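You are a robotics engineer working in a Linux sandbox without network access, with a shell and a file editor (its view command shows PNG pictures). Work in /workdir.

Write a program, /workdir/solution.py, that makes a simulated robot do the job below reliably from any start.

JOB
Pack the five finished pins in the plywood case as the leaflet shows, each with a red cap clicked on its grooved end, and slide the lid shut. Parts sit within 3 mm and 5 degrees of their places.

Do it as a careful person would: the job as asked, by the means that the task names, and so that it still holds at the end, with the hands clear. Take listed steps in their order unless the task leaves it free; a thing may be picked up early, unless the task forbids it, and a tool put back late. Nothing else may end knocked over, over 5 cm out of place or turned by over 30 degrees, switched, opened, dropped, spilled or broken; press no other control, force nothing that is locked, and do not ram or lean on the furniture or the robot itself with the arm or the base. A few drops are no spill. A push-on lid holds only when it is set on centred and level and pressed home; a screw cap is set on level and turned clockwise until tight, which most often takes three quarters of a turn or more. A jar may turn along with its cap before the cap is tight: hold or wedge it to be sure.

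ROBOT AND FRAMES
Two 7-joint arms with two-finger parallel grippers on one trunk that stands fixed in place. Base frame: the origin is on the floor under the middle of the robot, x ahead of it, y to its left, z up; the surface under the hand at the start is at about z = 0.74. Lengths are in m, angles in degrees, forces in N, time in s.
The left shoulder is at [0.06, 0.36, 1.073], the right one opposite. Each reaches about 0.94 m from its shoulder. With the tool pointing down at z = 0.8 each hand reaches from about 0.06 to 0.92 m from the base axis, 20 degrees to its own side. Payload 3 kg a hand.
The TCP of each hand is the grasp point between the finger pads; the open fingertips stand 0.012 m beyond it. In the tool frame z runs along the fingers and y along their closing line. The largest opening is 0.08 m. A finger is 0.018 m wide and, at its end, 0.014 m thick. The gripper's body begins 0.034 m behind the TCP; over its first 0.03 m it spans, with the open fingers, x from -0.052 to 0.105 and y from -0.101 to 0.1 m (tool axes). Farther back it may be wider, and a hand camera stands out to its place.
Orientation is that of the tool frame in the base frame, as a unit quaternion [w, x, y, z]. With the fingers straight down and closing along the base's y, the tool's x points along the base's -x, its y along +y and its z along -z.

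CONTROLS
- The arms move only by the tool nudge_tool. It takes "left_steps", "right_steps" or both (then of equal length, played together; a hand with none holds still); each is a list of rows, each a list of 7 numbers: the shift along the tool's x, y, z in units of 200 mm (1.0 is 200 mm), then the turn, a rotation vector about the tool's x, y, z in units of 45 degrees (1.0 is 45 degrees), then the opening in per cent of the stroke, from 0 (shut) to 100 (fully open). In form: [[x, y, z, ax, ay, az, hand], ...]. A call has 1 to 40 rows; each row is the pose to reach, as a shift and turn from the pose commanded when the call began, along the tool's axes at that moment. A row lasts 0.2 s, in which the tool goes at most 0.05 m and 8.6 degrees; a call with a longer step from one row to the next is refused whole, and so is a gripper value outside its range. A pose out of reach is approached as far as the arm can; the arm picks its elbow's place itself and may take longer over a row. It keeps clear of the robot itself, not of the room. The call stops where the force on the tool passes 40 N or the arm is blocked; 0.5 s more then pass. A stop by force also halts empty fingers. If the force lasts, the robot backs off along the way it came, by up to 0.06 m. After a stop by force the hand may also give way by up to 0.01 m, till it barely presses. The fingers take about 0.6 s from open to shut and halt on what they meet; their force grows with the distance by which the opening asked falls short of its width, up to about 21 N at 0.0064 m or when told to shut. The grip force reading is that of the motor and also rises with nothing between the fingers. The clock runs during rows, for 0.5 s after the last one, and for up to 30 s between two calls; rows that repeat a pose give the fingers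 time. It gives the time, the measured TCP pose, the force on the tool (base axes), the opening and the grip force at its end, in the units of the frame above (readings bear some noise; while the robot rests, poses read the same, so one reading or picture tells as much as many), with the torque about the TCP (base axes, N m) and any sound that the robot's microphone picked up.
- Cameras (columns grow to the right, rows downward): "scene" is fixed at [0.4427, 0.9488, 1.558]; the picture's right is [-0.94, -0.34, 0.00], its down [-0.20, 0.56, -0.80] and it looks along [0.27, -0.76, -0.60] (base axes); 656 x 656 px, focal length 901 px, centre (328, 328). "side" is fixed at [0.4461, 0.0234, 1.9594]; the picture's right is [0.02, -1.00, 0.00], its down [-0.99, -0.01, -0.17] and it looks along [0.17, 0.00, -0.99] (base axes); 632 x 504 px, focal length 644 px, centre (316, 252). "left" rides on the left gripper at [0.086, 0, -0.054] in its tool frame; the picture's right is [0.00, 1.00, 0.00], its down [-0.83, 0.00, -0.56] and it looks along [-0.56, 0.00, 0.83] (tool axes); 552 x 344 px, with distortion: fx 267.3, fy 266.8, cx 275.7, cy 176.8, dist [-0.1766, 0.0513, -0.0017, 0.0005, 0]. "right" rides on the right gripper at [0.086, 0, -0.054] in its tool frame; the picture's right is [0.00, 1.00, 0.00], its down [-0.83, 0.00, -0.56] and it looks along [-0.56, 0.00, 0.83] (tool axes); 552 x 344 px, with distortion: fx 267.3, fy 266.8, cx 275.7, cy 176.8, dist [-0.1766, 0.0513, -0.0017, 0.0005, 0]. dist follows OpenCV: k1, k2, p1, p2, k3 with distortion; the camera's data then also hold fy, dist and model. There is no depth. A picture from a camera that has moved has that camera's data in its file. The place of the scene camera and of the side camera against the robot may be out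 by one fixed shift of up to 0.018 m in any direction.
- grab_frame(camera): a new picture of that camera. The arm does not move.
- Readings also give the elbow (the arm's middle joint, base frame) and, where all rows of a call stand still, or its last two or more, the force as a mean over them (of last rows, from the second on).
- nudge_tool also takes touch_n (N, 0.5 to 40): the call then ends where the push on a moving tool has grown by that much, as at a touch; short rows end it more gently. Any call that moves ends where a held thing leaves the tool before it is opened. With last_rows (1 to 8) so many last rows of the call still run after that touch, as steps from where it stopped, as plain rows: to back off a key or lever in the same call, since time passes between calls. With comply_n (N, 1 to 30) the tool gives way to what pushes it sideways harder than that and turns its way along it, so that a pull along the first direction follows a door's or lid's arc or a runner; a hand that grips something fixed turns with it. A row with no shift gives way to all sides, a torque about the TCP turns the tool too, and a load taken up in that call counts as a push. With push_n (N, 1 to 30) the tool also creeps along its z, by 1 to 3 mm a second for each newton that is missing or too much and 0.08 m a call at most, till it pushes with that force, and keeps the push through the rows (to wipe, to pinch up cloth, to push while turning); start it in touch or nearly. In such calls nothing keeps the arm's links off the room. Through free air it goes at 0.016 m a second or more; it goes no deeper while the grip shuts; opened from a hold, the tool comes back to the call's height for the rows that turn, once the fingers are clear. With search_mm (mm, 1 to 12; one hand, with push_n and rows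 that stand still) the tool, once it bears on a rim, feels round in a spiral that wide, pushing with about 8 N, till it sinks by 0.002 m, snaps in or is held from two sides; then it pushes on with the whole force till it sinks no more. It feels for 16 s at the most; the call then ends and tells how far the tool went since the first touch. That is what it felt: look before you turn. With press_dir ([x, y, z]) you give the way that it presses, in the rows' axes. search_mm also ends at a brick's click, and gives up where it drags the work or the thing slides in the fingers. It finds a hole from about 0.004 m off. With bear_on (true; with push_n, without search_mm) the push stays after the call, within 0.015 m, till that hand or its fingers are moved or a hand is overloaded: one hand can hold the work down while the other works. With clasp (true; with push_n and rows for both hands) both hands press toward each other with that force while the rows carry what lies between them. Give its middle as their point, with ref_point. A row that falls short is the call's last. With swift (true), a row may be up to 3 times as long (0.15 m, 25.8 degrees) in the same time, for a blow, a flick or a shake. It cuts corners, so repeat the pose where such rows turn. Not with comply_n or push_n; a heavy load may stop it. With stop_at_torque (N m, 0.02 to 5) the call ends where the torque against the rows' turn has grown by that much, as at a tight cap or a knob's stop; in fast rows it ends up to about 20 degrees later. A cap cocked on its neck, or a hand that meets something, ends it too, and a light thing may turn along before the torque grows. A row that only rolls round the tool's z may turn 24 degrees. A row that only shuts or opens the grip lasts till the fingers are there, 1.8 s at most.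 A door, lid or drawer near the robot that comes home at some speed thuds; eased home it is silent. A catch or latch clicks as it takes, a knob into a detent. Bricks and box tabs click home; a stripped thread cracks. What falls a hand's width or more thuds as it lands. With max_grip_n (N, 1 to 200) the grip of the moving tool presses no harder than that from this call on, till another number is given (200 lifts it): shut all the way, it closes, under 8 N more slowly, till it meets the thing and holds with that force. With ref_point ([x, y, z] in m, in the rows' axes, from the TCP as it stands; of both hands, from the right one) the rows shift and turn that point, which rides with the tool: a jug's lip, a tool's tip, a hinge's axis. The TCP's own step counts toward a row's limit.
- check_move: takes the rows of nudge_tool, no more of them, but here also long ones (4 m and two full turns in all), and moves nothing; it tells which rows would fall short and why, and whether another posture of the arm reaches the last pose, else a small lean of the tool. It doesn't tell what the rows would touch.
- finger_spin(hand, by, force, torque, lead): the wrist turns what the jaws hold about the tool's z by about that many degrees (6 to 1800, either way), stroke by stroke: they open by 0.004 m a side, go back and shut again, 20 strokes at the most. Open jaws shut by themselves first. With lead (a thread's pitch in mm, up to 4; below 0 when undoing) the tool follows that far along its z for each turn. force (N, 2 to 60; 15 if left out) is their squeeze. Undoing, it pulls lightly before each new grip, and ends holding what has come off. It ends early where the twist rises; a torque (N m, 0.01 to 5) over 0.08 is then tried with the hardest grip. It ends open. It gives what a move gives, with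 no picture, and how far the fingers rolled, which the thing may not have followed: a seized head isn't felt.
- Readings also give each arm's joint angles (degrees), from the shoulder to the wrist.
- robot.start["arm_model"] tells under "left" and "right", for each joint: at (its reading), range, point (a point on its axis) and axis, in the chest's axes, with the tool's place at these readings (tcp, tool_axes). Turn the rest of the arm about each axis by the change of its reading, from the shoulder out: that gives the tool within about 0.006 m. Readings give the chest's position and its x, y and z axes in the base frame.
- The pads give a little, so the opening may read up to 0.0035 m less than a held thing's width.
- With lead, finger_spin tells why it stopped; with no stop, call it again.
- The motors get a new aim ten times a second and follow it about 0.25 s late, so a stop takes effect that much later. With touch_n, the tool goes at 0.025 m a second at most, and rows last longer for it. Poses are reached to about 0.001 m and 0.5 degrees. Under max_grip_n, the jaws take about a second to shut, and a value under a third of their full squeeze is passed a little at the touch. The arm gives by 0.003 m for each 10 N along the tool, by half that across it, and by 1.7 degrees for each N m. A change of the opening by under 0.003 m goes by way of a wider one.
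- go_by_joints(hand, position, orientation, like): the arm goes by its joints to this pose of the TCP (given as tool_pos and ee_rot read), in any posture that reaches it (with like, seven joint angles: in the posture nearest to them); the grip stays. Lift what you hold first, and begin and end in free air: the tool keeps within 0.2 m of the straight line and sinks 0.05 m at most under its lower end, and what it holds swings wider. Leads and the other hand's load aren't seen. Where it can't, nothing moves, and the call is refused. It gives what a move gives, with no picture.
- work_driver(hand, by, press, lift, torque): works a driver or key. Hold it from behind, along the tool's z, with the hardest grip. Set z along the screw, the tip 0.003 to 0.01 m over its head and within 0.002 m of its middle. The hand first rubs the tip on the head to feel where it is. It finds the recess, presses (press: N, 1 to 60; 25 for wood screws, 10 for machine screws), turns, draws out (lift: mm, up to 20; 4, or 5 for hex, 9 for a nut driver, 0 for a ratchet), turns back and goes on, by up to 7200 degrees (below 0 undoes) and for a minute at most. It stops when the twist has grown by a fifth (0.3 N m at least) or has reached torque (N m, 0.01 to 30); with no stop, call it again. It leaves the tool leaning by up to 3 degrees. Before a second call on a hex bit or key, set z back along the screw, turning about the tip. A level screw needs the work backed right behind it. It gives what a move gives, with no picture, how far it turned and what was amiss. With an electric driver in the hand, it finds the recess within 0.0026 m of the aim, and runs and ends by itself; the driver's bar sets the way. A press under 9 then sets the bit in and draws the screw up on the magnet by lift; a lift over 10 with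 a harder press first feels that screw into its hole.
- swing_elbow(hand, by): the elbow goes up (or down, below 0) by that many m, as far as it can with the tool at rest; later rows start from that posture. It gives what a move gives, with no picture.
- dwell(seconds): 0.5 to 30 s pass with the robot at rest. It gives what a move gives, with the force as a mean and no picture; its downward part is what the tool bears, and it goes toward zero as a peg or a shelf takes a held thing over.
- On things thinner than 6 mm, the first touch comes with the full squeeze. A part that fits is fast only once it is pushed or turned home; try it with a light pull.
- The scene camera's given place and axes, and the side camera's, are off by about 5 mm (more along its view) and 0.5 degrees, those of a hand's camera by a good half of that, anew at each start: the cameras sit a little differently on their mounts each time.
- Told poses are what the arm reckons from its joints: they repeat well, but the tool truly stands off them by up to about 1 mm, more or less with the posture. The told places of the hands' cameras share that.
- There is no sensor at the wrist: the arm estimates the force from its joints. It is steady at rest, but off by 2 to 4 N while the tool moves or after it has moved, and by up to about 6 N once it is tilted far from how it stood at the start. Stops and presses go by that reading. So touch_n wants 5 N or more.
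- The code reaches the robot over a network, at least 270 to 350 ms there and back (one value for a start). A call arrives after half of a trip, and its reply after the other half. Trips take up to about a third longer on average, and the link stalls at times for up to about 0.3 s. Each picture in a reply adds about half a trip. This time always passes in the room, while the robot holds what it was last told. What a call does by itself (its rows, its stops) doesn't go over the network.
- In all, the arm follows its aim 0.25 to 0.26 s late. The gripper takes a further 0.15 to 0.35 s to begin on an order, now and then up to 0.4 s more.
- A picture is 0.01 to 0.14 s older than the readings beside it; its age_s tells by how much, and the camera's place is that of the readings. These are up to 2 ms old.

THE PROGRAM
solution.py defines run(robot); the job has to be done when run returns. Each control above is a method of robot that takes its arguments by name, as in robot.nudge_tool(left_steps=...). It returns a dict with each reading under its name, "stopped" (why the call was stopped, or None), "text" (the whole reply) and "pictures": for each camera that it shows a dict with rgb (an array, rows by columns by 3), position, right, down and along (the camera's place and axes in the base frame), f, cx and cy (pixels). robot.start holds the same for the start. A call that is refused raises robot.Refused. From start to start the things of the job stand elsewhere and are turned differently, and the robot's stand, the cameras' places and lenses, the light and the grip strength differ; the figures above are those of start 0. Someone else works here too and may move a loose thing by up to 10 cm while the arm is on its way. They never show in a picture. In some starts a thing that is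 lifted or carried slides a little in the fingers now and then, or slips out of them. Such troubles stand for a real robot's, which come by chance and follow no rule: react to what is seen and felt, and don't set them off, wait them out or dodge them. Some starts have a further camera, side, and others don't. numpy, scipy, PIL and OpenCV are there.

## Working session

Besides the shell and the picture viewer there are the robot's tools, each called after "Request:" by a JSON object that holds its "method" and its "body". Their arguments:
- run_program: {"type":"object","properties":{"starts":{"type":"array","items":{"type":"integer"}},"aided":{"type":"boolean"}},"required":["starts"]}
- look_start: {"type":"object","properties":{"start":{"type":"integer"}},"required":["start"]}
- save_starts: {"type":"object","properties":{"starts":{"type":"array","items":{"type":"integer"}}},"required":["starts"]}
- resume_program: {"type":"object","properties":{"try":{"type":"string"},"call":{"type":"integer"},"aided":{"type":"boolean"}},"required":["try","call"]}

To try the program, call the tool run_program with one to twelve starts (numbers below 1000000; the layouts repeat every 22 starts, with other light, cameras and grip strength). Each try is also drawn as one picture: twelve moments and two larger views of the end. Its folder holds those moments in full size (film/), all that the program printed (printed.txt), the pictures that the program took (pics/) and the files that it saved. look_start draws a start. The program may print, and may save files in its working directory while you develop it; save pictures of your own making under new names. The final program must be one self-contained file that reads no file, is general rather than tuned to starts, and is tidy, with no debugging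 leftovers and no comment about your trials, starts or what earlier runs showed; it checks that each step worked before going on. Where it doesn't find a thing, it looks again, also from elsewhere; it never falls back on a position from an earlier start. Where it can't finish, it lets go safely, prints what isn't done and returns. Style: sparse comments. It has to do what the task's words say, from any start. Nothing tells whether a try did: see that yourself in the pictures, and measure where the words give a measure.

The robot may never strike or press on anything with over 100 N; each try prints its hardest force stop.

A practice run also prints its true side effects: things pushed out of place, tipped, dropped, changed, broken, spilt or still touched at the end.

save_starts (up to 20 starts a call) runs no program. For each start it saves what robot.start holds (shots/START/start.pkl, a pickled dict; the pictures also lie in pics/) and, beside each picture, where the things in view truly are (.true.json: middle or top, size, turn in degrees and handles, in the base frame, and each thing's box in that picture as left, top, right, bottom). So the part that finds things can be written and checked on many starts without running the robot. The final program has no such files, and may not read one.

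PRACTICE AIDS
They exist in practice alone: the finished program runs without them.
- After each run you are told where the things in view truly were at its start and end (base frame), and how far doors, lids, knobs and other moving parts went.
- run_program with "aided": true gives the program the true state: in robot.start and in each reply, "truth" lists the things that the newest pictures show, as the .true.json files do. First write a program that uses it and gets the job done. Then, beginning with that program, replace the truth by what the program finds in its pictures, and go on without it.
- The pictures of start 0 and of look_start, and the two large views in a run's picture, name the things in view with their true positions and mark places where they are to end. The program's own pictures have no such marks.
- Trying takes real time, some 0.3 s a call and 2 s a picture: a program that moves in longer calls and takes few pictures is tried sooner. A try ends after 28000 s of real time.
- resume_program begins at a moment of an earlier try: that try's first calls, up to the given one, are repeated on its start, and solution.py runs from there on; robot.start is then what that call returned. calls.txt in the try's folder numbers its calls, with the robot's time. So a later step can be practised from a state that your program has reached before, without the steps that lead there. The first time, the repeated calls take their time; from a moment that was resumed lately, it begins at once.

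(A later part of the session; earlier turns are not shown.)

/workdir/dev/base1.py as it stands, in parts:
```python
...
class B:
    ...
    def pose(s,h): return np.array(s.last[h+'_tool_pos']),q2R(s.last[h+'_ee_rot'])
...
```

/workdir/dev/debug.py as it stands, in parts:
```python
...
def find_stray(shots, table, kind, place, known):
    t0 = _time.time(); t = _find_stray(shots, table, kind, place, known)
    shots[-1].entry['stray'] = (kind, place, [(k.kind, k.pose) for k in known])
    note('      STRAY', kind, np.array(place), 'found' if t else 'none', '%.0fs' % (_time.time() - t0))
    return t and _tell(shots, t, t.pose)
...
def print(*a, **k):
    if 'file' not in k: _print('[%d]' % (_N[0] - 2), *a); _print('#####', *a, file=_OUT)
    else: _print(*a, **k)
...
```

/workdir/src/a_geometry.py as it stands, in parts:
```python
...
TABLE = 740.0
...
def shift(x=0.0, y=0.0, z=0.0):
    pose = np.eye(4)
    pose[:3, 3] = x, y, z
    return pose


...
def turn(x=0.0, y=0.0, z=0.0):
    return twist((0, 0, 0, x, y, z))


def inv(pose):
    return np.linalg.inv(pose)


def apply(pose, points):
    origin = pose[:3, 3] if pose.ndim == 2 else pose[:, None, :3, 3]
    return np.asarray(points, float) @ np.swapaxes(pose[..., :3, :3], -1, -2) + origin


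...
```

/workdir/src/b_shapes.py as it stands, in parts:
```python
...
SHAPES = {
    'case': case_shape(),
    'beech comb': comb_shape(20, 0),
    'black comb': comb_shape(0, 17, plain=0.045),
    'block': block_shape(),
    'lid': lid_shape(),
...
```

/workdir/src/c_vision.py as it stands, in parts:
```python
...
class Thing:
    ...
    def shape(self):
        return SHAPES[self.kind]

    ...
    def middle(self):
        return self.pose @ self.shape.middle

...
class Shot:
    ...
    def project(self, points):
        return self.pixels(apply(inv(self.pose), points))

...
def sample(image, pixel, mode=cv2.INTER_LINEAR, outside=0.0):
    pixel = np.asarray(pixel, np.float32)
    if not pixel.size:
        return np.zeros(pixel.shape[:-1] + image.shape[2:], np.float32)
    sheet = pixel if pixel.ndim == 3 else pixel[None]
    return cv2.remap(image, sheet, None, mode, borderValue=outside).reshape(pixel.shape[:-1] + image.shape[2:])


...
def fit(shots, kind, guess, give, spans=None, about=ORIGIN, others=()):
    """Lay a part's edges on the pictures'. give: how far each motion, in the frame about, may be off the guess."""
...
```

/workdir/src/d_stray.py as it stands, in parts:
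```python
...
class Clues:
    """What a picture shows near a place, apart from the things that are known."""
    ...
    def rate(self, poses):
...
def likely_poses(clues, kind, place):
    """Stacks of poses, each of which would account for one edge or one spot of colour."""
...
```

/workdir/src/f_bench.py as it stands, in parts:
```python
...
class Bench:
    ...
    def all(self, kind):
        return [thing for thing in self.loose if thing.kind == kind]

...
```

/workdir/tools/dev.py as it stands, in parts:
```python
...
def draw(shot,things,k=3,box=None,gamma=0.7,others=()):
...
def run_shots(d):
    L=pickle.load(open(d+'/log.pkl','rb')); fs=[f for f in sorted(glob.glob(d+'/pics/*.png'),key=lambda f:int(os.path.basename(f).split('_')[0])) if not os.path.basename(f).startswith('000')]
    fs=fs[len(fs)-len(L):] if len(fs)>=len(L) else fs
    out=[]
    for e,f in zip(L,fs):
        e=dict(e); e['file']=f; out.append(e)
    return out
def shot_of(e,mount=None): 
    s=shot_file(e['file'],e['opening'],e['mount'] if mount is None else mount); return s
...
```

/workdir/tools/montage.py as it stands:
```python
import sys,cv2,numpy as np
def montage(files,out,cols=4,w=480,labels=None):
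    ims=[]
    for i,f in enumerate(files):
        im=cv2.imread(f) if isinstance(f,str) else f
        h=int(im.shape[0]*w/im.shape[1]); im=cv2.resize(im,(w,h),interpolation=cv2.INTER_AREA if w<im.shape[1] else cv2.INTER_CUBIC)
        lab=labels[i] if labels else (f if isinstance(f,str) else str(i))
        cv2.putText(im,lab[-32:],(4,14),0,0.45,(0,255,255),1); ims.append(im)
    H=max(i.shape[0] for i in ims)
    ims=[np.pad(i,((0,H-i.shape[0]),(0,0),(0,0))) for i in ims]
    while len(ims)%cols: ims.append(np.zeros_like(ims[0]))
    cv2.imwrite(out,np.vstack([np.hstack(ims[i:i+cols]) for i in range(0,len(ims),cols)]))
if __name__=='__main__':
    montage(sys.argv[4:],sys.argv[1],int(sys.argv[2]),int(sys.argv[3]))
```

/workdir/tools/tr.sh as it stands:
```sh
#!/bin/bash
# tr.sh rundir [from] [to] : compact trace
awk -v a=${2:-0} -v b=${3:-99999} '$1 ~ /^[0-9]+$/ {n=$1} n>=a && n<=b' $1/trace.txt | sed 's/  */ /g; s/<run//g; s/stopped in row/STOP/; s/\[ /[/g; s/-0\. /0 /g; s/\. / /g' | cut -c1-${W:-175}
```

View /workdir/view/a.png

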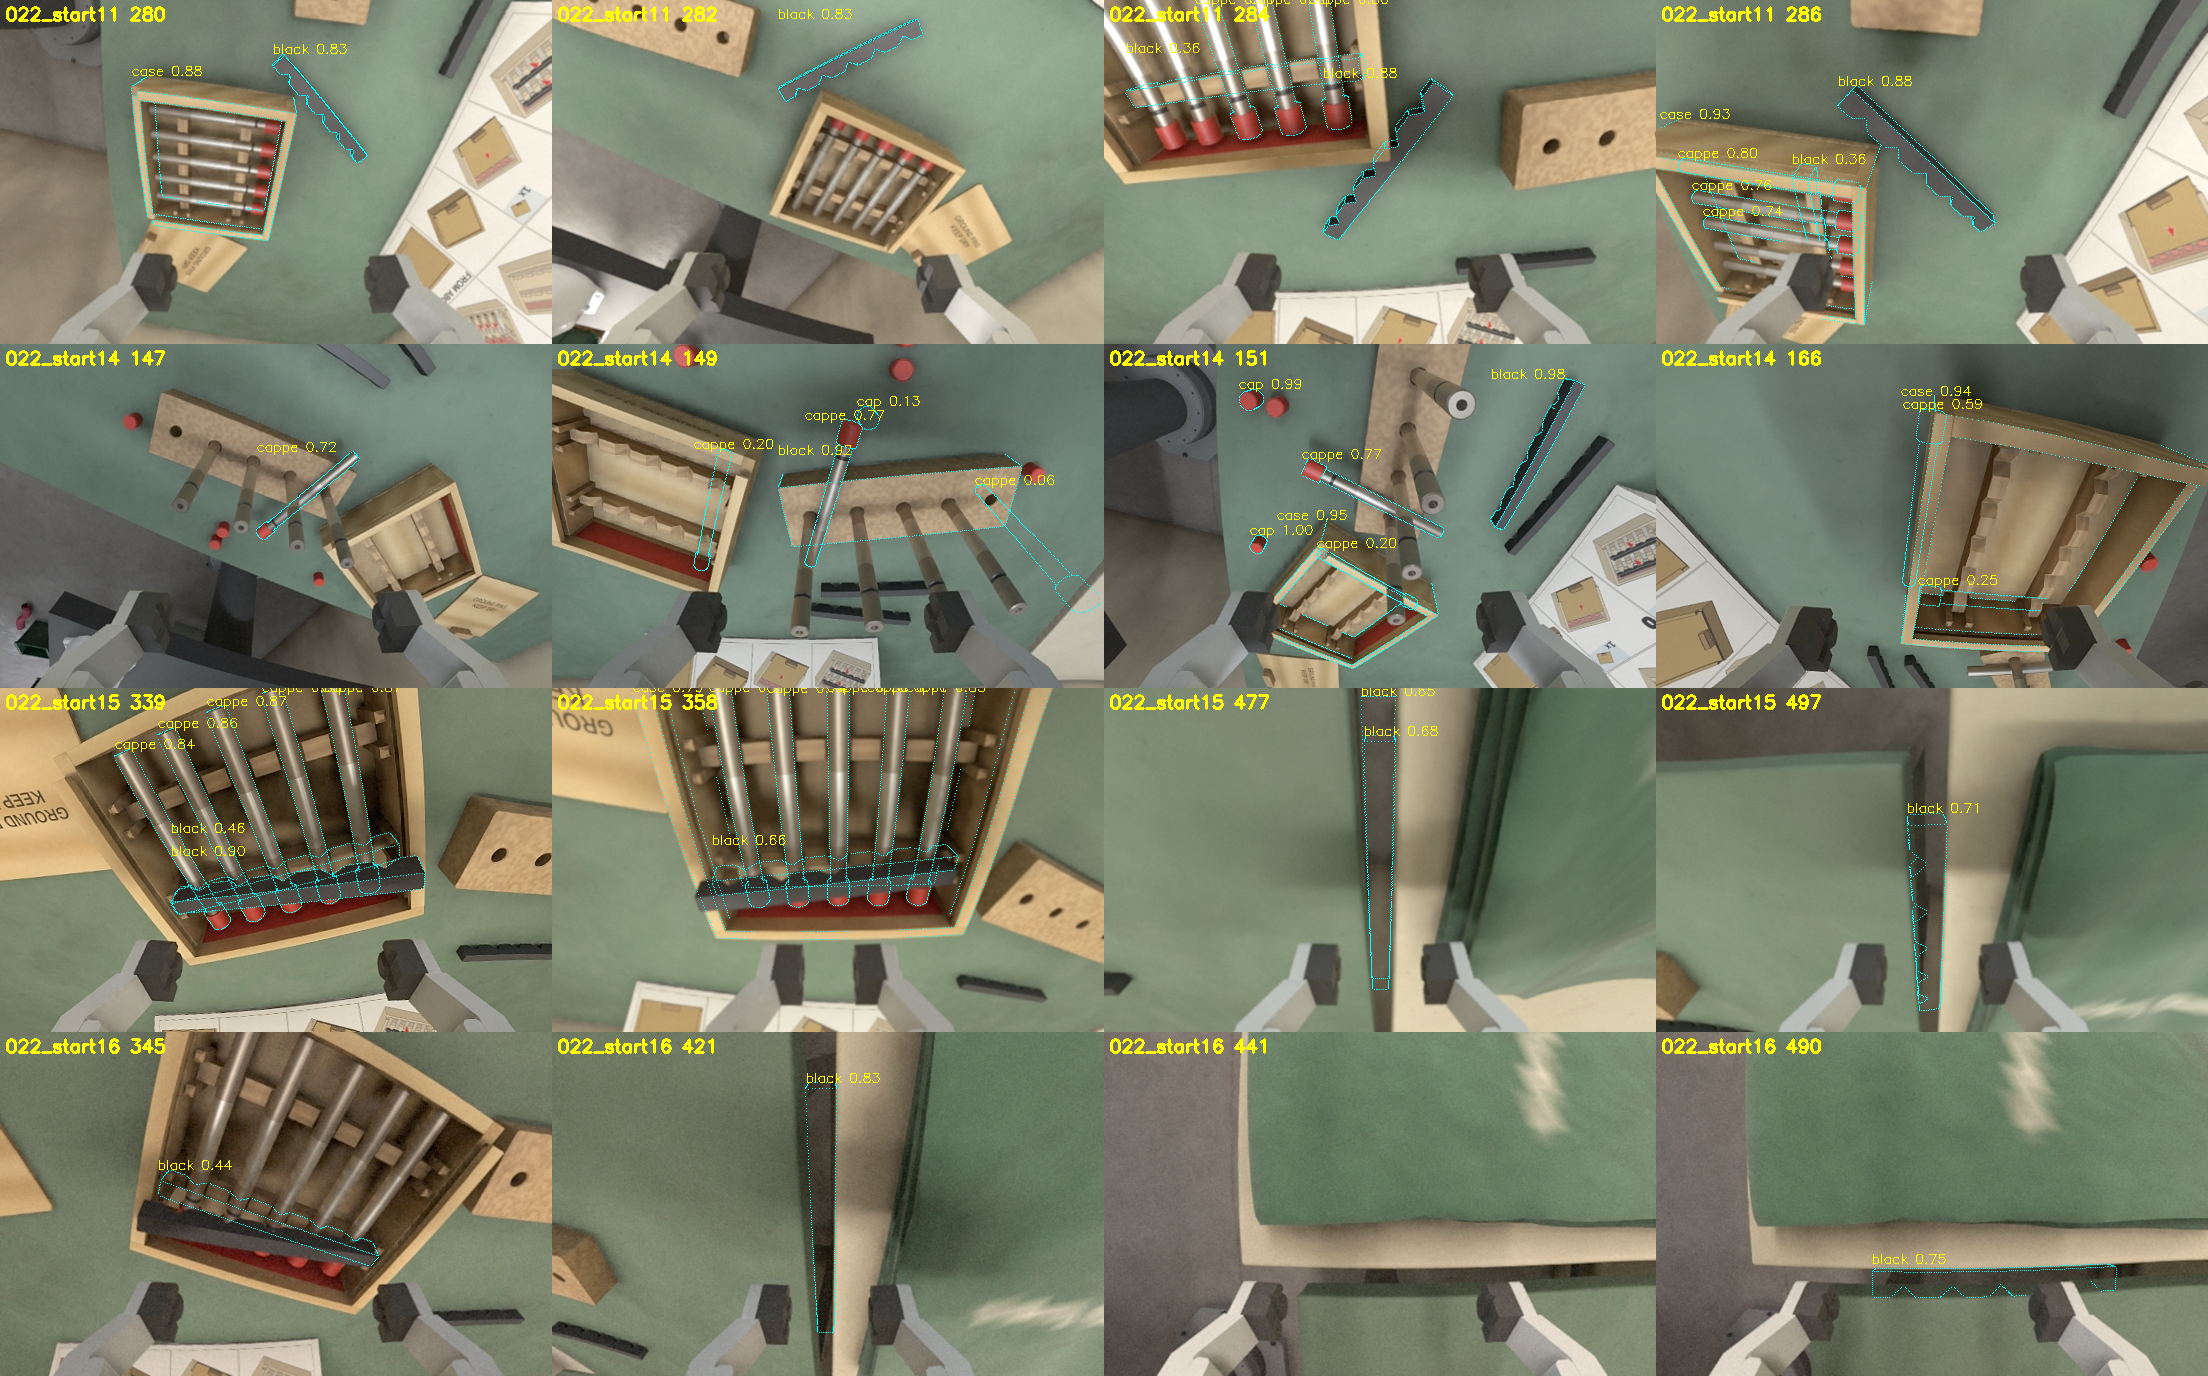

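```bash
cd /workdir && grep -l "left the fingers\|leaves the tool\|left the tool\|slipped" runs/*/trace.txt runs/*/printed.txt 2>/dev/null | grep -v 022_; for r in 015_start3 015_start10; do n=$(grep -B3 -m1 "#####.*\(left the\|slipped\|lost\)" runs/$r/trace.txt | awk '$1 ~ /^[0-9]+$/ {n=$1} END{print n}'); W=260 tools/tr.sh runs/$r $((n-7)) $n | grep -v " fit"; done; cat runs/009*/printed.txt | cut -c1-200 | grep -i -B3 -A2 "leav\|left the\|thud" | head -20
```

```text
runs/014_start20/trace.txt
runs/015_start10/trace.txt
runs/015_start3/trace.txt
runs/018_start6/trace.txt
runs/014_start20/printed.txt
runs/015_start10/printed.txt
runs/015_start3/printed.txt
runs/018_start6/printed.txt
313 676.3 l pack_comb [639.9 -28.6 97.4] yaw -80.0 [-10.8 -2.3] w 11.2 F [-0.4 -0.2 -0.9] q 24 40 9 98 4 34 -52 
314 681.1 l pack_comb [638.8 -26.8 61 ] yaw -80.3 [-4.1 -1 ] w 11.0 F [-0.7 -0.1 3.8] q 30 45 4 94 0 38 -48 STOP 20 (left hand): the force on the tool changed by as much as was asked; the commanded pose now lies on the row's lin
##### Setback: the black comb does not go down in its slot.
315 683.1 l rise<regroup [639.1 -26 199.4] yaw -80.2 [-4.6 -1 ] w 11.0 F [0.3 0.5 0 ] q 29 32 5 94 1 51 -48 
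316 687.8 l travel<park<go [500.6 480.2 310.4] yaw 0.0 [0.2 0.2] w 11.0 F [-1.4 -0.9 0.5] q 1 -15 -16 137 -5 57 -11 
317 692.0 r travel<go<view [799.9 -329.7 260.3] yaw 90.2 [0.2 -0.2] w 79.9 F [0.8 0.9 -1.1] q 0 39 3 72 -2 69 -87 
318 LOOK r view<survey<regroup drift [-0.1 0.4 -0.2]
319 697.4 r travel<park<go [501 -480.2 311 ] yaw 0.2 [-0.1 0.2] w 79.9 F [1.5 0.6 -1 ] q -6 -14 -9 137 -3 57 -13 
320 701.0 l travel<go<view [775 341.9 263.6] yaw -82.7 [0 0.5] w 0.0 F [0.7 0.2 -1.2] q 7 34 -7 80 4 67 -84 thud STOP 15 (left hand): the held thing left the tool; the commanded pose is now the measured one
##### Setback: the black comb left the fingers.
120 269.8 l draw_pin<pack_pin [698.7 284.5 89.9] yaw -229.9 [-69.4 -57.6] w 36.5 F [-0.7 0.5 0.5] q -65 78 63 113 81 30 9 
121 271.6 l draw_pin<pack_pin [715.1 268.3 89.6] yaw -229.9 [-68.7 -58.2] w 36.5 F [-0.8 -0.5 1.3] q -62 80 64 110 82 28 8 
122 273.1 l set_jaws<close_on<draw_pin [714.9 268.2 89.6] yaw -229.9 [-68.8 -58 ] w 11.0 F [-1.4 -1.2 1.4] q -62 80 64 110 82 28 8 
123 275.2 l draw_pin<pack_pin [714.5 268.4 123.8] yaw -229.9 [-68.8 -58 ] w 11.0 F [-0.3 0.7 0 ] q -64 77 67 113 85 27 8 
124 277.2 l rise<upright<draw_pin [714.2 267.7 290.4] yaw -229.9 [-68.8 -58 ] w 11.0 F [0.4 -0.3 -1 ] q -71 64 83 119 90 19 20 
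125 280.9 l swing<upright<draw_pin [701.7 184.1 290.1] yaw -30.7 [-61.6 -2.3] w 11.0 F [-0.5 -0.4 -1 ] q -46 38 59 105 39 51 -52 
126 285.0 l swing<upright<draw_pin [690.2 99.9 290.5] yaw -179.8 [-0.1 -0.1] w 11.0 F [-0.1 0.6 -0.8] q -2 28 30 89 -15 66 -149 
127 287.2 l travel<go<pack_pin [693.6 -89.6 221.4] yaw -180.0 [-16.1 0.2] w 0.0 F [0.5 -0.6 -0.9] q 10 48 33 73 -13 56 -142 thud STOP 7 (left hand): the held thing left the tool; the commanded pose is now the measured one
##### Setback: the capped pin left the fingers.
 l t 196.4 e [-78.8 -43.7   7.9] [-0.01 -0.28  0.3 ] F [-1.9, -1.5, -1.9] w 0.016 21.1 [-31  38  45  95 164 -33 -60]
 l t 197.5 e [-74.7 -41.1  16.6] [ 0.22 -0.47  0.05] F [-1.4, -1.0, -0.8] w 0.016 20.8 [-31  38  44  94 163 -33 -60]
down l t 198.9 e [-68.1 -36.2  36.2] [ 0.23 -0.32 -0.07] F [-0.7, -1.1, -2.5] w 0.016 21.2 [-31  39  44  93 162 -33 -60]
 l t 200.4 e [0.5 0.1 0.4] [-0.07 -0.09 -0.  ] F [-0.6, -0.3, -3.0] w 0.04 0.0 [-31  40  44  93 162 -33 -60] heard: thud
 l t 201.5 e [-65.8 -34.6 -23.6] [-0.09 -0.09  0.09] F [-0.7, -1.1, -1.6] w 0.04 0.1 [-31  40  44  92 162 -33 -60]
 l t 202.6 e [  8.   -87.48 -37.  ] [-0.3  -0.64  0.39] F [-1.3, 0.0, -2.7] w 0.04 0.0 [-34  39  46  93 163 -33 -61]
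```

```bash
cd /workdir && for r in 014_start20 018_start6; do n=$(grep -B3 -m1 "#####.*\(left the\|slipped\|lost\)" runs/$r/trace.txt | awk '$1 ~ /^[0-9]+$/ {n=$1} END{print n}'); W=230 tools/tr.sh runs/$r $((n-8)) $n | grep -v " fit" | sed 's/ q .* -*[0-9]* \(thud\|STOP\)/ \1/; s/ q [-0-9 ]*$//'; done; for r in runs/01[2-8]* runs/022*; do echo -n "$(basename $r):$(grep -c 'close_on' $r/trace.txt 2>/dev/null) "; done
```

```text
 27 62.0 r bring_case<pack_comb [660.4 -29.8 129.4] yaw 89.9 [-0.1 0.2] w 28.9 F [-1.2 0.3 -0.1]
 28 LOOK r confirm<bring_case<pack_comb drift [0.1 0.1 -0.1]
 29 65.9 r travel<go<grasp [813.3 -260.2 72.8] yaw 92.9 [0.2 0 ] w 20.7 F [-0.4 -0.8 0.2]
 30 LOOK r confirm<grasp<take drift [0 0 -0.2]
 31 68.0 r grasp<take<fetch [812.1 -261 49.2] yaw 92.4 [0.1 0.1] w 20.7 F [0.2 -1 0.6]
 32 70.1 r grasp<take<fetch [812.3 -261.3 21.8] yaw 92.4 [0.1 0.1] w 20.7 F [-1 -0.3 0.7]
 33 71.8 r set_jaws<close_on<grasp [812.3 -261.2 21.9] yaw 92.4 [0.1 0.1] w 10.9 F [-0.2 -0.9 0 ]
 34 73.7 r take<fetch<pack_comb [811.8 -261.2 62 ] yaw 92.4 [0.1 0.1] w 10.9 F [0.5 -0.4 -0.9]
 35 77.2 r travel<go<pack_comb [726.8 -46.1 103.9] yaw 90.2 [-0.2 -0.4] w 0.0 F [0.2 -0.7 0.3] STOP 11 (right hand): the held thing left the tool; the commanded pose is now the measured one
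##### Setback: the beech comb left the fingers.
304 644.5 l lift<take<fetch [842.8 274.2 59.1] yaw -64.7 [1.5 -3.8] w 11.0 F [0.6 0.8 -0.3]
305 647.9 l travel<go<hover [653.6 5.9 103.2] yaw -89.0 [-0.2 0.3] w 11.0 F [1 1.1 1.1]
306 LOOK l hover<pack_comb drift [0.1 1.2 -0.2]
307 650.4 l pack_comb [653.2 5.9 89.1] yaw -89.2 [-8.5 -0.6] w 11.0 F [0.8 1.5 0.9]
308 655.1 l pack_comb [653.8 7.5 49.2] yaw -89.0 [-8.7 -0.5] w 11.0 F [-2.6 -1.9 12.8]
##### Setback: the left arm did not get there (None).
309 656.8 l lift<draw_back [653.6 10.4 82.8] yaw -89.1 [-9.2 -0.2] w 11.0 F [0.8 1.1 -0.6]
##### Setback: the left arm did not get there (None).
310 658.4 l lift<draw_back [653.4 10.9 122.3] yaw -89.1 [-9.2 -0.2] w 11.0 F [0.8 0.5 -0.6]
311 660.3 l rise<draw_back [653.8 10.9 224.5] yaw -89.0 [-9.2 -0.2] w 11.0 F [-0.3 1.4 0.7]
312 663.5 l travel<go<put_down [559.5 123.2 41 ] yaw -89.8 [0 0.2] w 0.0 F [-1.2 0.7 -0.5] STOP 9 (left hand): the held thing left the tool; the commanded pose is now the measured one
##### Setback: the black comb left the fingers.
012_start0:16 013_start1:14 013_start10:14 013_start17:15 013_start9:15 014_start1:14 014_start10:15 014_start2:14 014_start20:3 015_start10:8 015_start2:16 015_start20:16 015_start3:15 015_start4:16 015_start5:16 016_start3:0 017_start3:0 018_start6:23 018_start7:19 022_start11:15 022_start14:7 022_start15:22 022_start16:19 
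```

```bash
cd /workdir && W=200 tools/tr.sh runs/022_start15 339 372 | grep -v "fit find\|fit offset.*pin\|fit look_round" | sed 's/ q .* -*[0-9]* \(thud\|STOP\)/ \1/; s/ q [-0-9 ]*$//'; echo; W=200 tools/tr.sh runs/022_start16 334 350 | grep "STRAY\|fit"; sed -n 1,200p runs/022_start16/trace.txt > /dev/null
```

```text
339 LOOK r look_round<hunt<account drift [0 -0.3 0 ]
340 758.7 r travel<go<look_round [713.2 -65.3 135.4] yaw 74.9 [-0.3 0 ] w 79.9 F [0.5 1.1 1.9]
341 LOOK r look_round<hunt<account drift [-0.1 -0.3 0.2]
342 763.1 r travel<go<look_round [746 -51.7 135 ] yaw 150.2 [0.2 0.3] w 79.9 F [2.5 0.2 -0.2]
343 LOOK r look_round<hunt<account drift [-0.2 -0.5 0.3]
 fit offset<sits<claim black comb [720.3 -36.1 26.2 0 -0.1 17.7] d [0.2 -0.1 -0.8 0 -0.1 -0.1] 0.46 ERR [3.3 -3.1 -18.3] tilt 10/0 yaw 1.7
 STRAY black comb [720.9 -37 770 ] found 6s
 fit hunt<account black comb [716.2 -30.9 44.9 9.5 1.7 16 ] d [0 0 0 0 0 0.] 0.90 ERR [-0.3 0.7 0.3] tilt 10/10 yaw 0.1
 SNAP 343 black comb 7
344 777.0 r travel<park<go [499.5 -480.6 310.6] yaw 0.1 [0 0.1] w 79.9 F [1.3 1.1 -1 ]
345 781.3 l travel<go<grasp [715.1 -26.8 115.4] yaw -73.9 [9.1 3.2] w 32.1 F [1.4 0.5 -0.7]
346 LOOK l confirm<grasp<take drift [0.2 0.8 -0.3]
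 fit confirm<grasp<take black comb [717.3 -32.1 44.9 9.5 1.7 15.9] d [0.7 -1.4 0.2 0 0 0 ] 0.81 ERR [0.7 -0.4 0.3] tilt 10/10 yaw 0.0
347 783.8 l grasp<take<fetch [715.4 -24.8 93.9] yaw -73.9 [9 3.2] w 32.1 F [1 -0.2 -1 ]
348 785.9 l grasp<take<fetch [714.2 -19.7 67 ] yaw -74.2 [9 2.8] w 32.1 F [1.5 -0.8 -0.3]
349 787.5 l set_jaws<close_on<grasp [713.4 -19.9 66.6] yaw -74.2 [9 2.8] w 11.1 F [1.1 -0.8 -0.8]
350 789.4 l lift<take<fetch [713.1 -19.7 106.7] yaw -74.2 [9.1 2.7] w 11.1 F [1.4 -0.1 -3.2]
351 791.4 l travel<go<hover [715.5 -20.5 102.2] yaw -72.2 [0.3 -0.1] w 11.1 F [0.8 0.4 -2 ]
352 LOOK l hover<pack_comb drift [0 0.9 0.2]
 fit check_load<hover<pack_comb black comb [721.3 -36 83.1 0.5 -0.1 17.8] d [-0.7 -0.1 -0.2 0.1 0.1 0 ] 0.79 ERR [1.3 -1 0.6] tilt 1/0 yaw -0.2
 fit confirm<hover<pack_comb case [685.4 -48.8 0 0 0 17.8] d [1.2 -1.6 0 0 0 0 ] 0.83 ERR [1.4 -0.8 0 ] tilt 0/0 yaw -0.2
353 794.0 l pack_comb [715.7 -21.4 96 ] yaw -72.4 [-11.9 -3.8] w 11.1 F [1.3 0.6 -1 ]
354 798.9 l pack_comb [715.7 -18 61 ] yaw -72.5 [-11.8 -4 ] w 11.1 F [1.7 -0.7 1 ] STOP 20 (left hand): the force on the tool changed by as much as was asked; the commanded pos
355 800.4 l set_jaws<let_go<pack_comb [715.6 -16.6 60.5] yaw -72.4 [-11.8 -4 ] w 19.2 F [0.7 1.7 -1.4]
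356 802.4 l let_go<pack_comb [711.3 -4.5 119.4] yaw -72.2 [-11.8 -3.7] w 19.2 F [0.6 1.6 -1.3]
357 806.5 l pack_comb [702.9 -43.3 134.5] yaw 17.9 [-0.2 -0.1] w 19.2 F [1.1 1.4 -0.7]
358 LOOK l check_packed<pack_comb drift [0.1 -0.4 0 ]
 fit confirm<check_packed<pack_comb case [684.4 -42.7 0 0 0 19.1] d [0.9 6.1 0 0 0 1.3] 0.79 ERR [1.4 0.3 0 ] tilt 0/0 yaw 0.1
 fit offset<sits<review black comb [720.7 -31.5 29 -8.3 -1.4 19 ] d [0 0 1.9 -8.4 0 0 ] 0.66 ERR [-0.7 4.7 -15.6] tilt 10/8 yaw 1.1
##### Setback: not all is in its place after the black comb was let go.
359 808.6 l set_jaws<let_go<draw_back [702.9 -43.3 134.6] yaw 17.9 [-0.2 -0.1] w 19.2 F [1.2 1.4 -0.8]
360 810.2 l let_go<draw_back [703 -43.2 164.8] yaw 17.9 [-0.2 -0.1] w 19.2 F [1 1.3 -1.2]
361 811.9 l rise<draw_back [702.5 -43 224.7] yaw 17.9 [-0.2 -0.1] w 19.2 F [0.2 0.8 -1.6]
362 816.6 l travel<park<go [500.8 479.9 311.7] yaw 0.0 [0.1 0.1] w 19.2 F [1.5 -0.4 -2.5]
363 820.4 r travel<go<look_round [663.7 -30.1 259.3] yaw 0.1 [-0.1 0 ] w 79.9 F [1.3 2 0.9]
364 LOOK r look_round<hunt<account drift [-0.2 -0.6 0.1]
365 824.7 r travel<go<look_round [705.4 -85.8 260.9] yaw 74.8 [-0.1 -0.1] w 79.9 F [1.4 0.3 1.2]
366 LOOK r look_round<hunt<account drift [0.2 -0.1 0.4]
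367 829.1 r travel<go<look_round [769.2 -58.6 260 ] yaw 150.1 [0.1 0 ] w 79.9 F [-0.2 0.9 1.6]
368 LOOK r look_round<hunt<account drift [0 -0.4 0.4]
 STRAY black comb [720.3 -30.3 770 ] none 5s
369 840.4 r travel<go<look_round [690.5 -30.9 136.5] yaw 0.1 [0.2 0.5] w 79.9 F [1 0.8 0.6]
370 LOOK r look_round<hunt<account drift [-0.1 -0.2 0.5]
371 844.4 r travel<go<look_round [711.9 -58.2 134.8] yaw 74.8 [-0.1 0.1] w 79.9 F [2.2 0.9 0.6]
372 LOOK r look_round<hunt<account drift [0.2 -0.4 0.1]

 fit look_round<hunt<account case [697.3 5.5 0 0 0 -23.7] d [0.6 0.2 0 0 0 -0.1] 0.89 ERR [-0.7 0.5 0 ] tilt 0/0 yaw 0.3
 STRAY black comb [731.4 -9.8 770 ] none 5s
 fit look_round<hunt<account case [696.9 5.2 0 0 0 -23.7] d [-0.3 -0.4 0 0 0 0 ] 0.90 ERR [-1.1 0.2 0 ] tilt 0/0 yaw 0.3
 fit offset<sits<claim black comb [732.1 -10.2 26.3 -0.3 0.1 -23.6] d [0.4 0.1 -0.7 -0.3 0.1 0 ] 0.44 ERR [-0.9 4.9 -18.2] tilt 10/0 yaw -2.6
 STRAY black comb [731.4 -9.8 770 ] none 5s
```

```bash
cd /workdir && cat > tools/stray_lib.py <<'EOF'
from dev import *
NAMES={'lid':('lid',12),'beech comb':('beech',10),'black comb':('black',8.5),'cap':('cap',9),'capped pin':('pin',75)}
def cases(runs):
    for d in runs:
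        E=run_shots('/workdir/runs/'+d)
        for i,e in enumerate(E):
            if 'stray' in e:
                kind,place,known=e['stray'][:3]; known=[Thing(*k) for k in known]; name,h=NAMES[kind]
                T={}
                for x in E[i-2:i+1]:
                    for o in x['truth'] or []:
                        if name in o['name']: T[tuple(np.round(o['centre'],2))]=o
                K=[apply(k.pose,(0,0,h if k.kind!='capped pin' or kind!='cap' else 144)) for k in known if name in k.kind or kind=='cap' and k.kind=='capped pin']
                T=[o for o in T.values() if all(np.linalg.norm(1000*np.array(o['centre'])-k)>6 for k in K) and np.hypot(*(1000*np.array(o['centre'][:2])-place[:2]))<230]
                yield dict(run=d,n=e['n'],kind=kind,place=place,known=known,E=E[i-2:i+1],table=e['table'],truth=T,h=h)
def shots_of(c): return [shot_of(x) for x in c['E']]
def judge(c,t):
    if t is None: return 'MISS' if c['truth'] else 'none'
    p=apply(t.pose,(0,0,c['h'])); d=[np.linalg.norm(p-1000*np.array(o['centre'])) for o in c['truth']]
    return 'FALSE' if not d or min(d)>20 else 'OFF %.0f'%min(d) if min(d)>4.5 else 'ok'
def one(c):
    t0=time.time(); t=find_stray(shots_of(c),c['table'],c['kind'],c['place'],c['known'])
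    return '%s %d %s h%.0f %s %s %s %.0fs'%(c['run'],c['n'],c['kind'],c['E'][0]['state'] and shot_of(c['E'][0]).tool[2,3]-TABLE,judge(c,t),'' if t is None else '%.2f %s'%(t.score,(t.middle()[:3,3]-[0,0,TABLE]).round()),[((1000*np.array(o['centre'])-[0,0,TABLE]).round().tolist(),o['tilt']) for o in c['truth']],time.time()-t0)
if __name__=='__main__':
    from multiprocessing import Pool
    cv2.setNumThreads(1)
    C=list(cases(sys.argv[1:])); seen=set(); U=[]
    for c in C:
        key=(c['run'],c['kind'],tuple((np.array(c['place'])/8).round()),round(shot_of(c['E'][0]).tool[2,3]/40))
        if key not in seen and c['kind'].split()[-1] in os.environ.get('KINDS','comb,pin,cap,lid'): seen.add(key); U.append(c)
    with Pool(2) as p: R=p.map(one,U,1)
    for r in R:
        if os.environ.get('ALL') or not (' ok ' in r or ' none ' in r): print(r)
    print(Counter(r.split(' h')[1].split()[1] for r in R))
EOF
time ALL=1 ./py tools/stray_lib.py 022_start11 022_start14 022_start15 022_start16 018_start6 | sed 's/022_start//; s/\.0,/,/g; s/\.0\]/]/g'
```

```text
11 97 capped pin h260 MISS  [([727, 335, 83], 0)] 3s
11 282 black comb h261 ok 0.83 [799.  31.   5.] [([800, 33, 6], 90)] 7s
11 288 black comb h135 ok 0.88 [799.  31.   7.] [([800, 33, 6], 90)] 6s
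11 297 black comb h261 ok 0.83 [798.  31.   6.] [([800, 33, 6], 90)] 7s
14 90 beech comb h260 ok 0.92 [ 776. -160.   10.] [([776, -160, 10], 0)] 7s
14 96 beech comb h135 ok 0.85 [ 776. -160.   10.] [([776, -160, 10], 0)] 8s
14 147 capped pin h261 ok 0.72 [702. 177.  38.] [([703, 176, 38], 90)] 3s
14 153 capped pin h196 ok 0.77 [702. 177.  38.] [([703, 176, 38], 90)] 3s
14 161 capped pin h261 FALSE 0.61 [761. -42.  42.] [([703, 176, 38], 90)] 3s
14 168 capped pin h136 MISS  [([703, 176, 38], 90)] 3s
14 177 capped pin h260 FALSE 0.76 [773. -43.  20.] [] 3s
14 183 capped pin h136 FALSE 0.60 [777. -45.  14.] [([703, 176, 38], 90)] 3s
15 47 beech comb h261 ok 0.87 [ 804. -239.   10.] [([803, -240, 10], 0)] 7s
15 53 beech comb h136 ok 0.87 [ 803. -239.   10.] [([803, -240, 10], 0)] 7s
15 273 cap h261 ok 0.94 [633. 117.   9.] [([632, 117, 9], 0)] 2s
15 279 cap h136 ok 0.97 [633. 117.   9.] [([632, 117, 9], 0)] 2s
15 337 black comb h260 MISS  [([717, -33, 53], 10)] 5s
15 343 black comb h136 MISS  [([717, -33, 53], 10)] 5s
15 368 black comb h260 MISS  [([721, -35, 53], 10)] 5s
15 374 black comb h136 MISS  [([721, -35, 53], 10)] 5s
15 393 black comb h260 MISS  [([721, -35, 53], 10)] 5s
15 399 black comb h260 MISS  [([721, -35, 53], 10)] 6s
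15 408 black comb h258 MISS  [([721, -35, 53], 10)] 5s
15 414 black comb h261 MISS  [([721, -35, 53], 10)] 5s
15 421 black comb h261 none  [] 6s
15 427 black comb h261 FALSE 0.62 [985. 193.  80.] [] 5s
15 433 black comb h136 none  [] 5s
15 440 black comb h260 none  [] 6s
15 446 black comb h260 none  [] 5s
15 453 black comb h260 FALSE 0.61 [690. 605.   8.] [] 7s
15 459 black comb h135 none  [] 6s
15 465 black comb h262 FALSE 0.69 [985. 596.  10.] [] 7s
15 471 black comb h136 FALSE 0.71 [805. 604.   8.] [] 6s
15 489 black comb h261 FALSE 0.67 [637. 607.  17.] [] 6s
15 495 black comb h136 none  [] 6s
15 508 black comb h261 FALSE 0.69 [718. 605.   8.] [] 6s
15 514 black comb h136 FALSE 0.59 [674. 602.   5.] [] 6s
15 527 black comb h261 FALSE 0.63 [660. 600.   8.] [] 6s
15 533 black comb h136 FALSE 0.73 [628. 606.   9.] [] 6s
15 552 black comb h260 none  [] 6s
15 558 black comb h136 FALSE 0.59 [633. 602.   6.] [] 5s
15 594 black comb h260 FALSE 0.68 [809. 605.   8.] [] 6s
15 600 black comb h136 FALSE 0.73 [651. 606.   8.] [] 6s
16 68 beech comb h260 ok 0.84 [ 836. -240.   10.] [([836, -240, 10], 0)] 8s
16 74 beech comb h135 ok 0.84 [ 836. -240.   10.] [([836, -240, 10], 0)] 8s
16 144 cap h261 ok 0.96 [581. 154.   9.] [([581, 155, 9], 0)] 2s
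16 150 cap h136 ok 0.99 [581. 155.   9.] [([581, 155, 9], 0)] 2s
16 299 capped pin h260 MISS  [([697, 173, 83], 0)] 3s
16 343 black comb h260 MISS  [([733, -15, 53], 10)] 4s
16 349 black comb h136 MISS  [([733, -15, 53], 10)] 4s
16 355 black comb h260 MISS  [([733, -15, 53], 10)] 5s
16 361 black comb h261 MISS  [([733, -15, 53], 10)] 6s
16 368 black comb h261 MISS  [([733, -15, 53], 10)] 6s
16 374 black comb h260 MISS  [([733, -15, 53], 10)] 5s
16 381 black comb h261 none  [] 6s
16 387 black comb h260 none  [] 5s
16 394 black comb h260 none  [] 6s
16 400 black comb h260 FALSE 0.60 [ 976. -151.   10.] [] 5s
16 406 black comb h136 none  [] 4s
16 413 black comb h261 FALSE 0.65 [732. 595.  13.] [] 6s
16 419 black comb h135 FALSE 0.73 [647. 610.  16.] [] 5s
16 433 black comb h260 FALSE 0.67 [601. 602.   3.] [] 6s
16 439 black comb h136 FALSE 0.65 [625. 602.   3.] [] 5s
16 451 black comb h261 FALSE 0.70 [675. 605.   8.] [] 6s
16 457 black comb h135 FALSE 0.65 [649. 601.   3.] [] 6s
16 466 black comb h261 FALSE 0.70 [825. 606.   8.] [] 6s
16 472 black comb h136 FALSE 0.67 [765. 602.   4.] [] 6s
16 481 black comb h260 FALSE 0.65 [713. 602.   4.] [] 5s
16 487 black comb h136 FALSE 0.69 [622. 608.  11.] [] 5s
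16 501 black comb h261 FALSE 0.69 [742. 605.   8.] [] 6s
16 507 black comb h135 FALSE 0.67 [727. 601.   3.] [] 5s
16 529 black comb h136 FALSE 0.58 [628. 602.   5.] [] 5s
16 545 black comb h261 FALSE 0.59 [589. 602.   3.] [] 5s
16 551 black comb h136 none  [] 5s
16 563 black comb h136 FALSE 0.61 [687. 602.   4.] [] 5s
018_start6 321 black comb h260 ok 0.93 [560.  77.   8.] [([559, 78, 8], 0)] 6s
018_start6 327 black comb h134 ok 0.91 [560.  77.   8.] [([559, 78, 8], 0)] 6s
Counter({'FALSE': 31, 'MISS': 17, 'ok': 17, 'none': 12})
real	3m25.962s
user	6m34.540s
sys	0m4.360s
```

```bash
cd /workdir && cat > /tmp/d1.py <<'EOF'
from stray_lib import *
for run,ns in (('022_start15',(337,343,368,374)),('022_start16',(343,349))):
  for c in cases([run]):
    if c['n'] not in ns: continue
    shots=shots_of(c); kind=c['kind']; o=c['truth'][0]; shape=SHAPES[kind]; known=c['known']
    best=max([fit(shots,kind,shift(*1000*np.array(o['centre']))@turn(z=o['yaw']+90)@turn(x=s*o['tilt'])@inv(shape.middle),(4,4,4,4,12,4),(2,2,2,0,0,0),shape.middle,known) for s in (1,-1)],key=lambda t:t.score)
    clues=[Clues(s,c['table'],kind,c['place'],known) for s in shots]
    tint=[sample(k.tint,k.shot.project(apply(best.pose,k.probes))).round(1) for k in clues]
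    print(run,c['n'],'score %.2f'%best.score,'rate',[round(float(k.rate(best.pose[None])[0]),2) for k in clues],tint)
    G=[]
    for poses in likely_poses(clues,kind,c['place']):
        m=np.mean([k.rate(poses) for k in clues],axis=0); G+=[(m[k],poses[k]) for k in np.argsort(-m)[:3]]
    G.sort(key=lambda p:-p[0]); print('   ',[(round(float(m),2),int(np.linalg.norm((p@shape.middle-best.middle())[:3,3]))) for m,p in G[:14]])
    if c['n'] in (343,368) and run[-1]=='5':
        ims=[np.hstack([draw(s,[],1),cv2.cvtColor((255*k.tint).astype(np.uint8),cv2.COLOR_GRAY2BGR),cv2.cvtColor((np.sqrt(k.shot.tensor[...,0]+k.shot.tensor[...,2])*1500).clip(0,255).astype(np.uint8),cv2.COLOR_GRAY2BGR)]) for s,k in zip(shots,clues)]
        cv2.imwrite('/workdir/view/s%d.png'%c['n'],np.vstack(ims))
EOF
./py /tmp/d1.py
```

```text
022_start15 337 score 0.84 rate [0.16, 0.14, 0.22] [array([1., 1., 1., 1., 1., 1.], dtype=float32), array([1., 1., 1., 1., 1., 1.], dtype=float32), array([1., 1., 1., 1., 1., 1.], dtype=float32)]
    [(0.24, 250), (0.23, 246), (0.23, 268), (0.23, 264), (0.23, 250), (0.23, 267), (0.23, 264), (0.23, 268), (0.23, 261), (0.22, 258), (0.22, 262), (0.22, 265), (0.22, 266), (0.22, 262)]
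022_start15 343 score 0.90 rate [0.27, 0.18, 0.35] [array([1., 1., 1., 1., 1., 1.], dtype=float32), array([1., 1., 1., 1., 1., 1.], dtype=float32), array([1., 1., 1., 1., 1., 1.], dtype=float32)]
    [(0.18, 44), (0.17, 91), (0.17, 94), (0.17, 78), (0.17, 104), (0.17, 90), (0.17, 91), (0.17, 71), (0.17, 76), (0.16, 93), (0.16, 44), (0.16, 78), (0.16, 72), (0.15, 44)]
022_start15 368 score 0.78 rate [0.19, 0.07, 0.12] [array([1., 1., 1., 1., 1., 1.], dtype=float32), array([1., 1., 1., 1., 1., 1.], dtype=float32), array([1., 1., 1., 1., 1., 1.], dtype=float32)]
    [(0.22, 253), (0.22, 266), (0.22, 250), (0.21, 253), (0.21, 250), (0.21, 257), (0.21, 261), (0.21, 263), (0.21, 262), (0.2, 259), (0.2, 257), (0.2, 255), (0.2, 261), (0.2, 256)]
022_start15 374 score 0.90 rate [0.25, 0.22, 0.31] [array([0.5, 1. , 1. , 1. , 1. , 1. ], dtype=float32), array([1., 1., 1., 1., 1., 1.], dtype=float32), array([1., 1., 1., 1., 1., 1.], dtype=float32)]
    [(0.19, 108), (0.19, 41), (0.19, 107), (0.19, 107), (0.18, 109), (0.18, 96), (0.17, 110), (0.17, 108), (0.17, 111), (0.17, 102), (0.17, 41), (0.16, 64), (0.16, 41), (0.16, 93)]
022_start16 343 score 0.79 rate [0.25, 0.13, 0.15] [array([1., 1., 1., 1., 1., 1.], dtype=float32), array([1., 1., 1., 1., 1., 1.], dtype=float32), array([1., 1., 1., 1., 1., 1.], dtype=float32)]
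    [(0.18, 49), (0.17, 68), (0.17, 68), (0.17, 49), (0.17, 68), (0.17, 67), (0.17, 70), (0.16, 49), (0.16, 47), (0.16, 238), (0.16, 47), (0.16, 50), (0.16, 47), (0.16, 236)]
022_start16 349 score 0.84 rate [0.32, 0.27, 0.21] [array([1., 1., 1., 1., 1., 1.], dtype=float32), array([1., 1., 1., 1., 1., 1.], dtype=float32), array([1., 1., 1., 1., 1., 1.], dtype=float32)]
    [(0.21, 46), (0.19, 46), (0.19, 43), (0.18, 47), (0.18, 42), (0.18, 47), (0.17, 44), (0.17, 46), (0.17, 50), (0.17, 59), (0.17, 63), (0.17, 75), (0.16, 72), (0.16, 57)]
```

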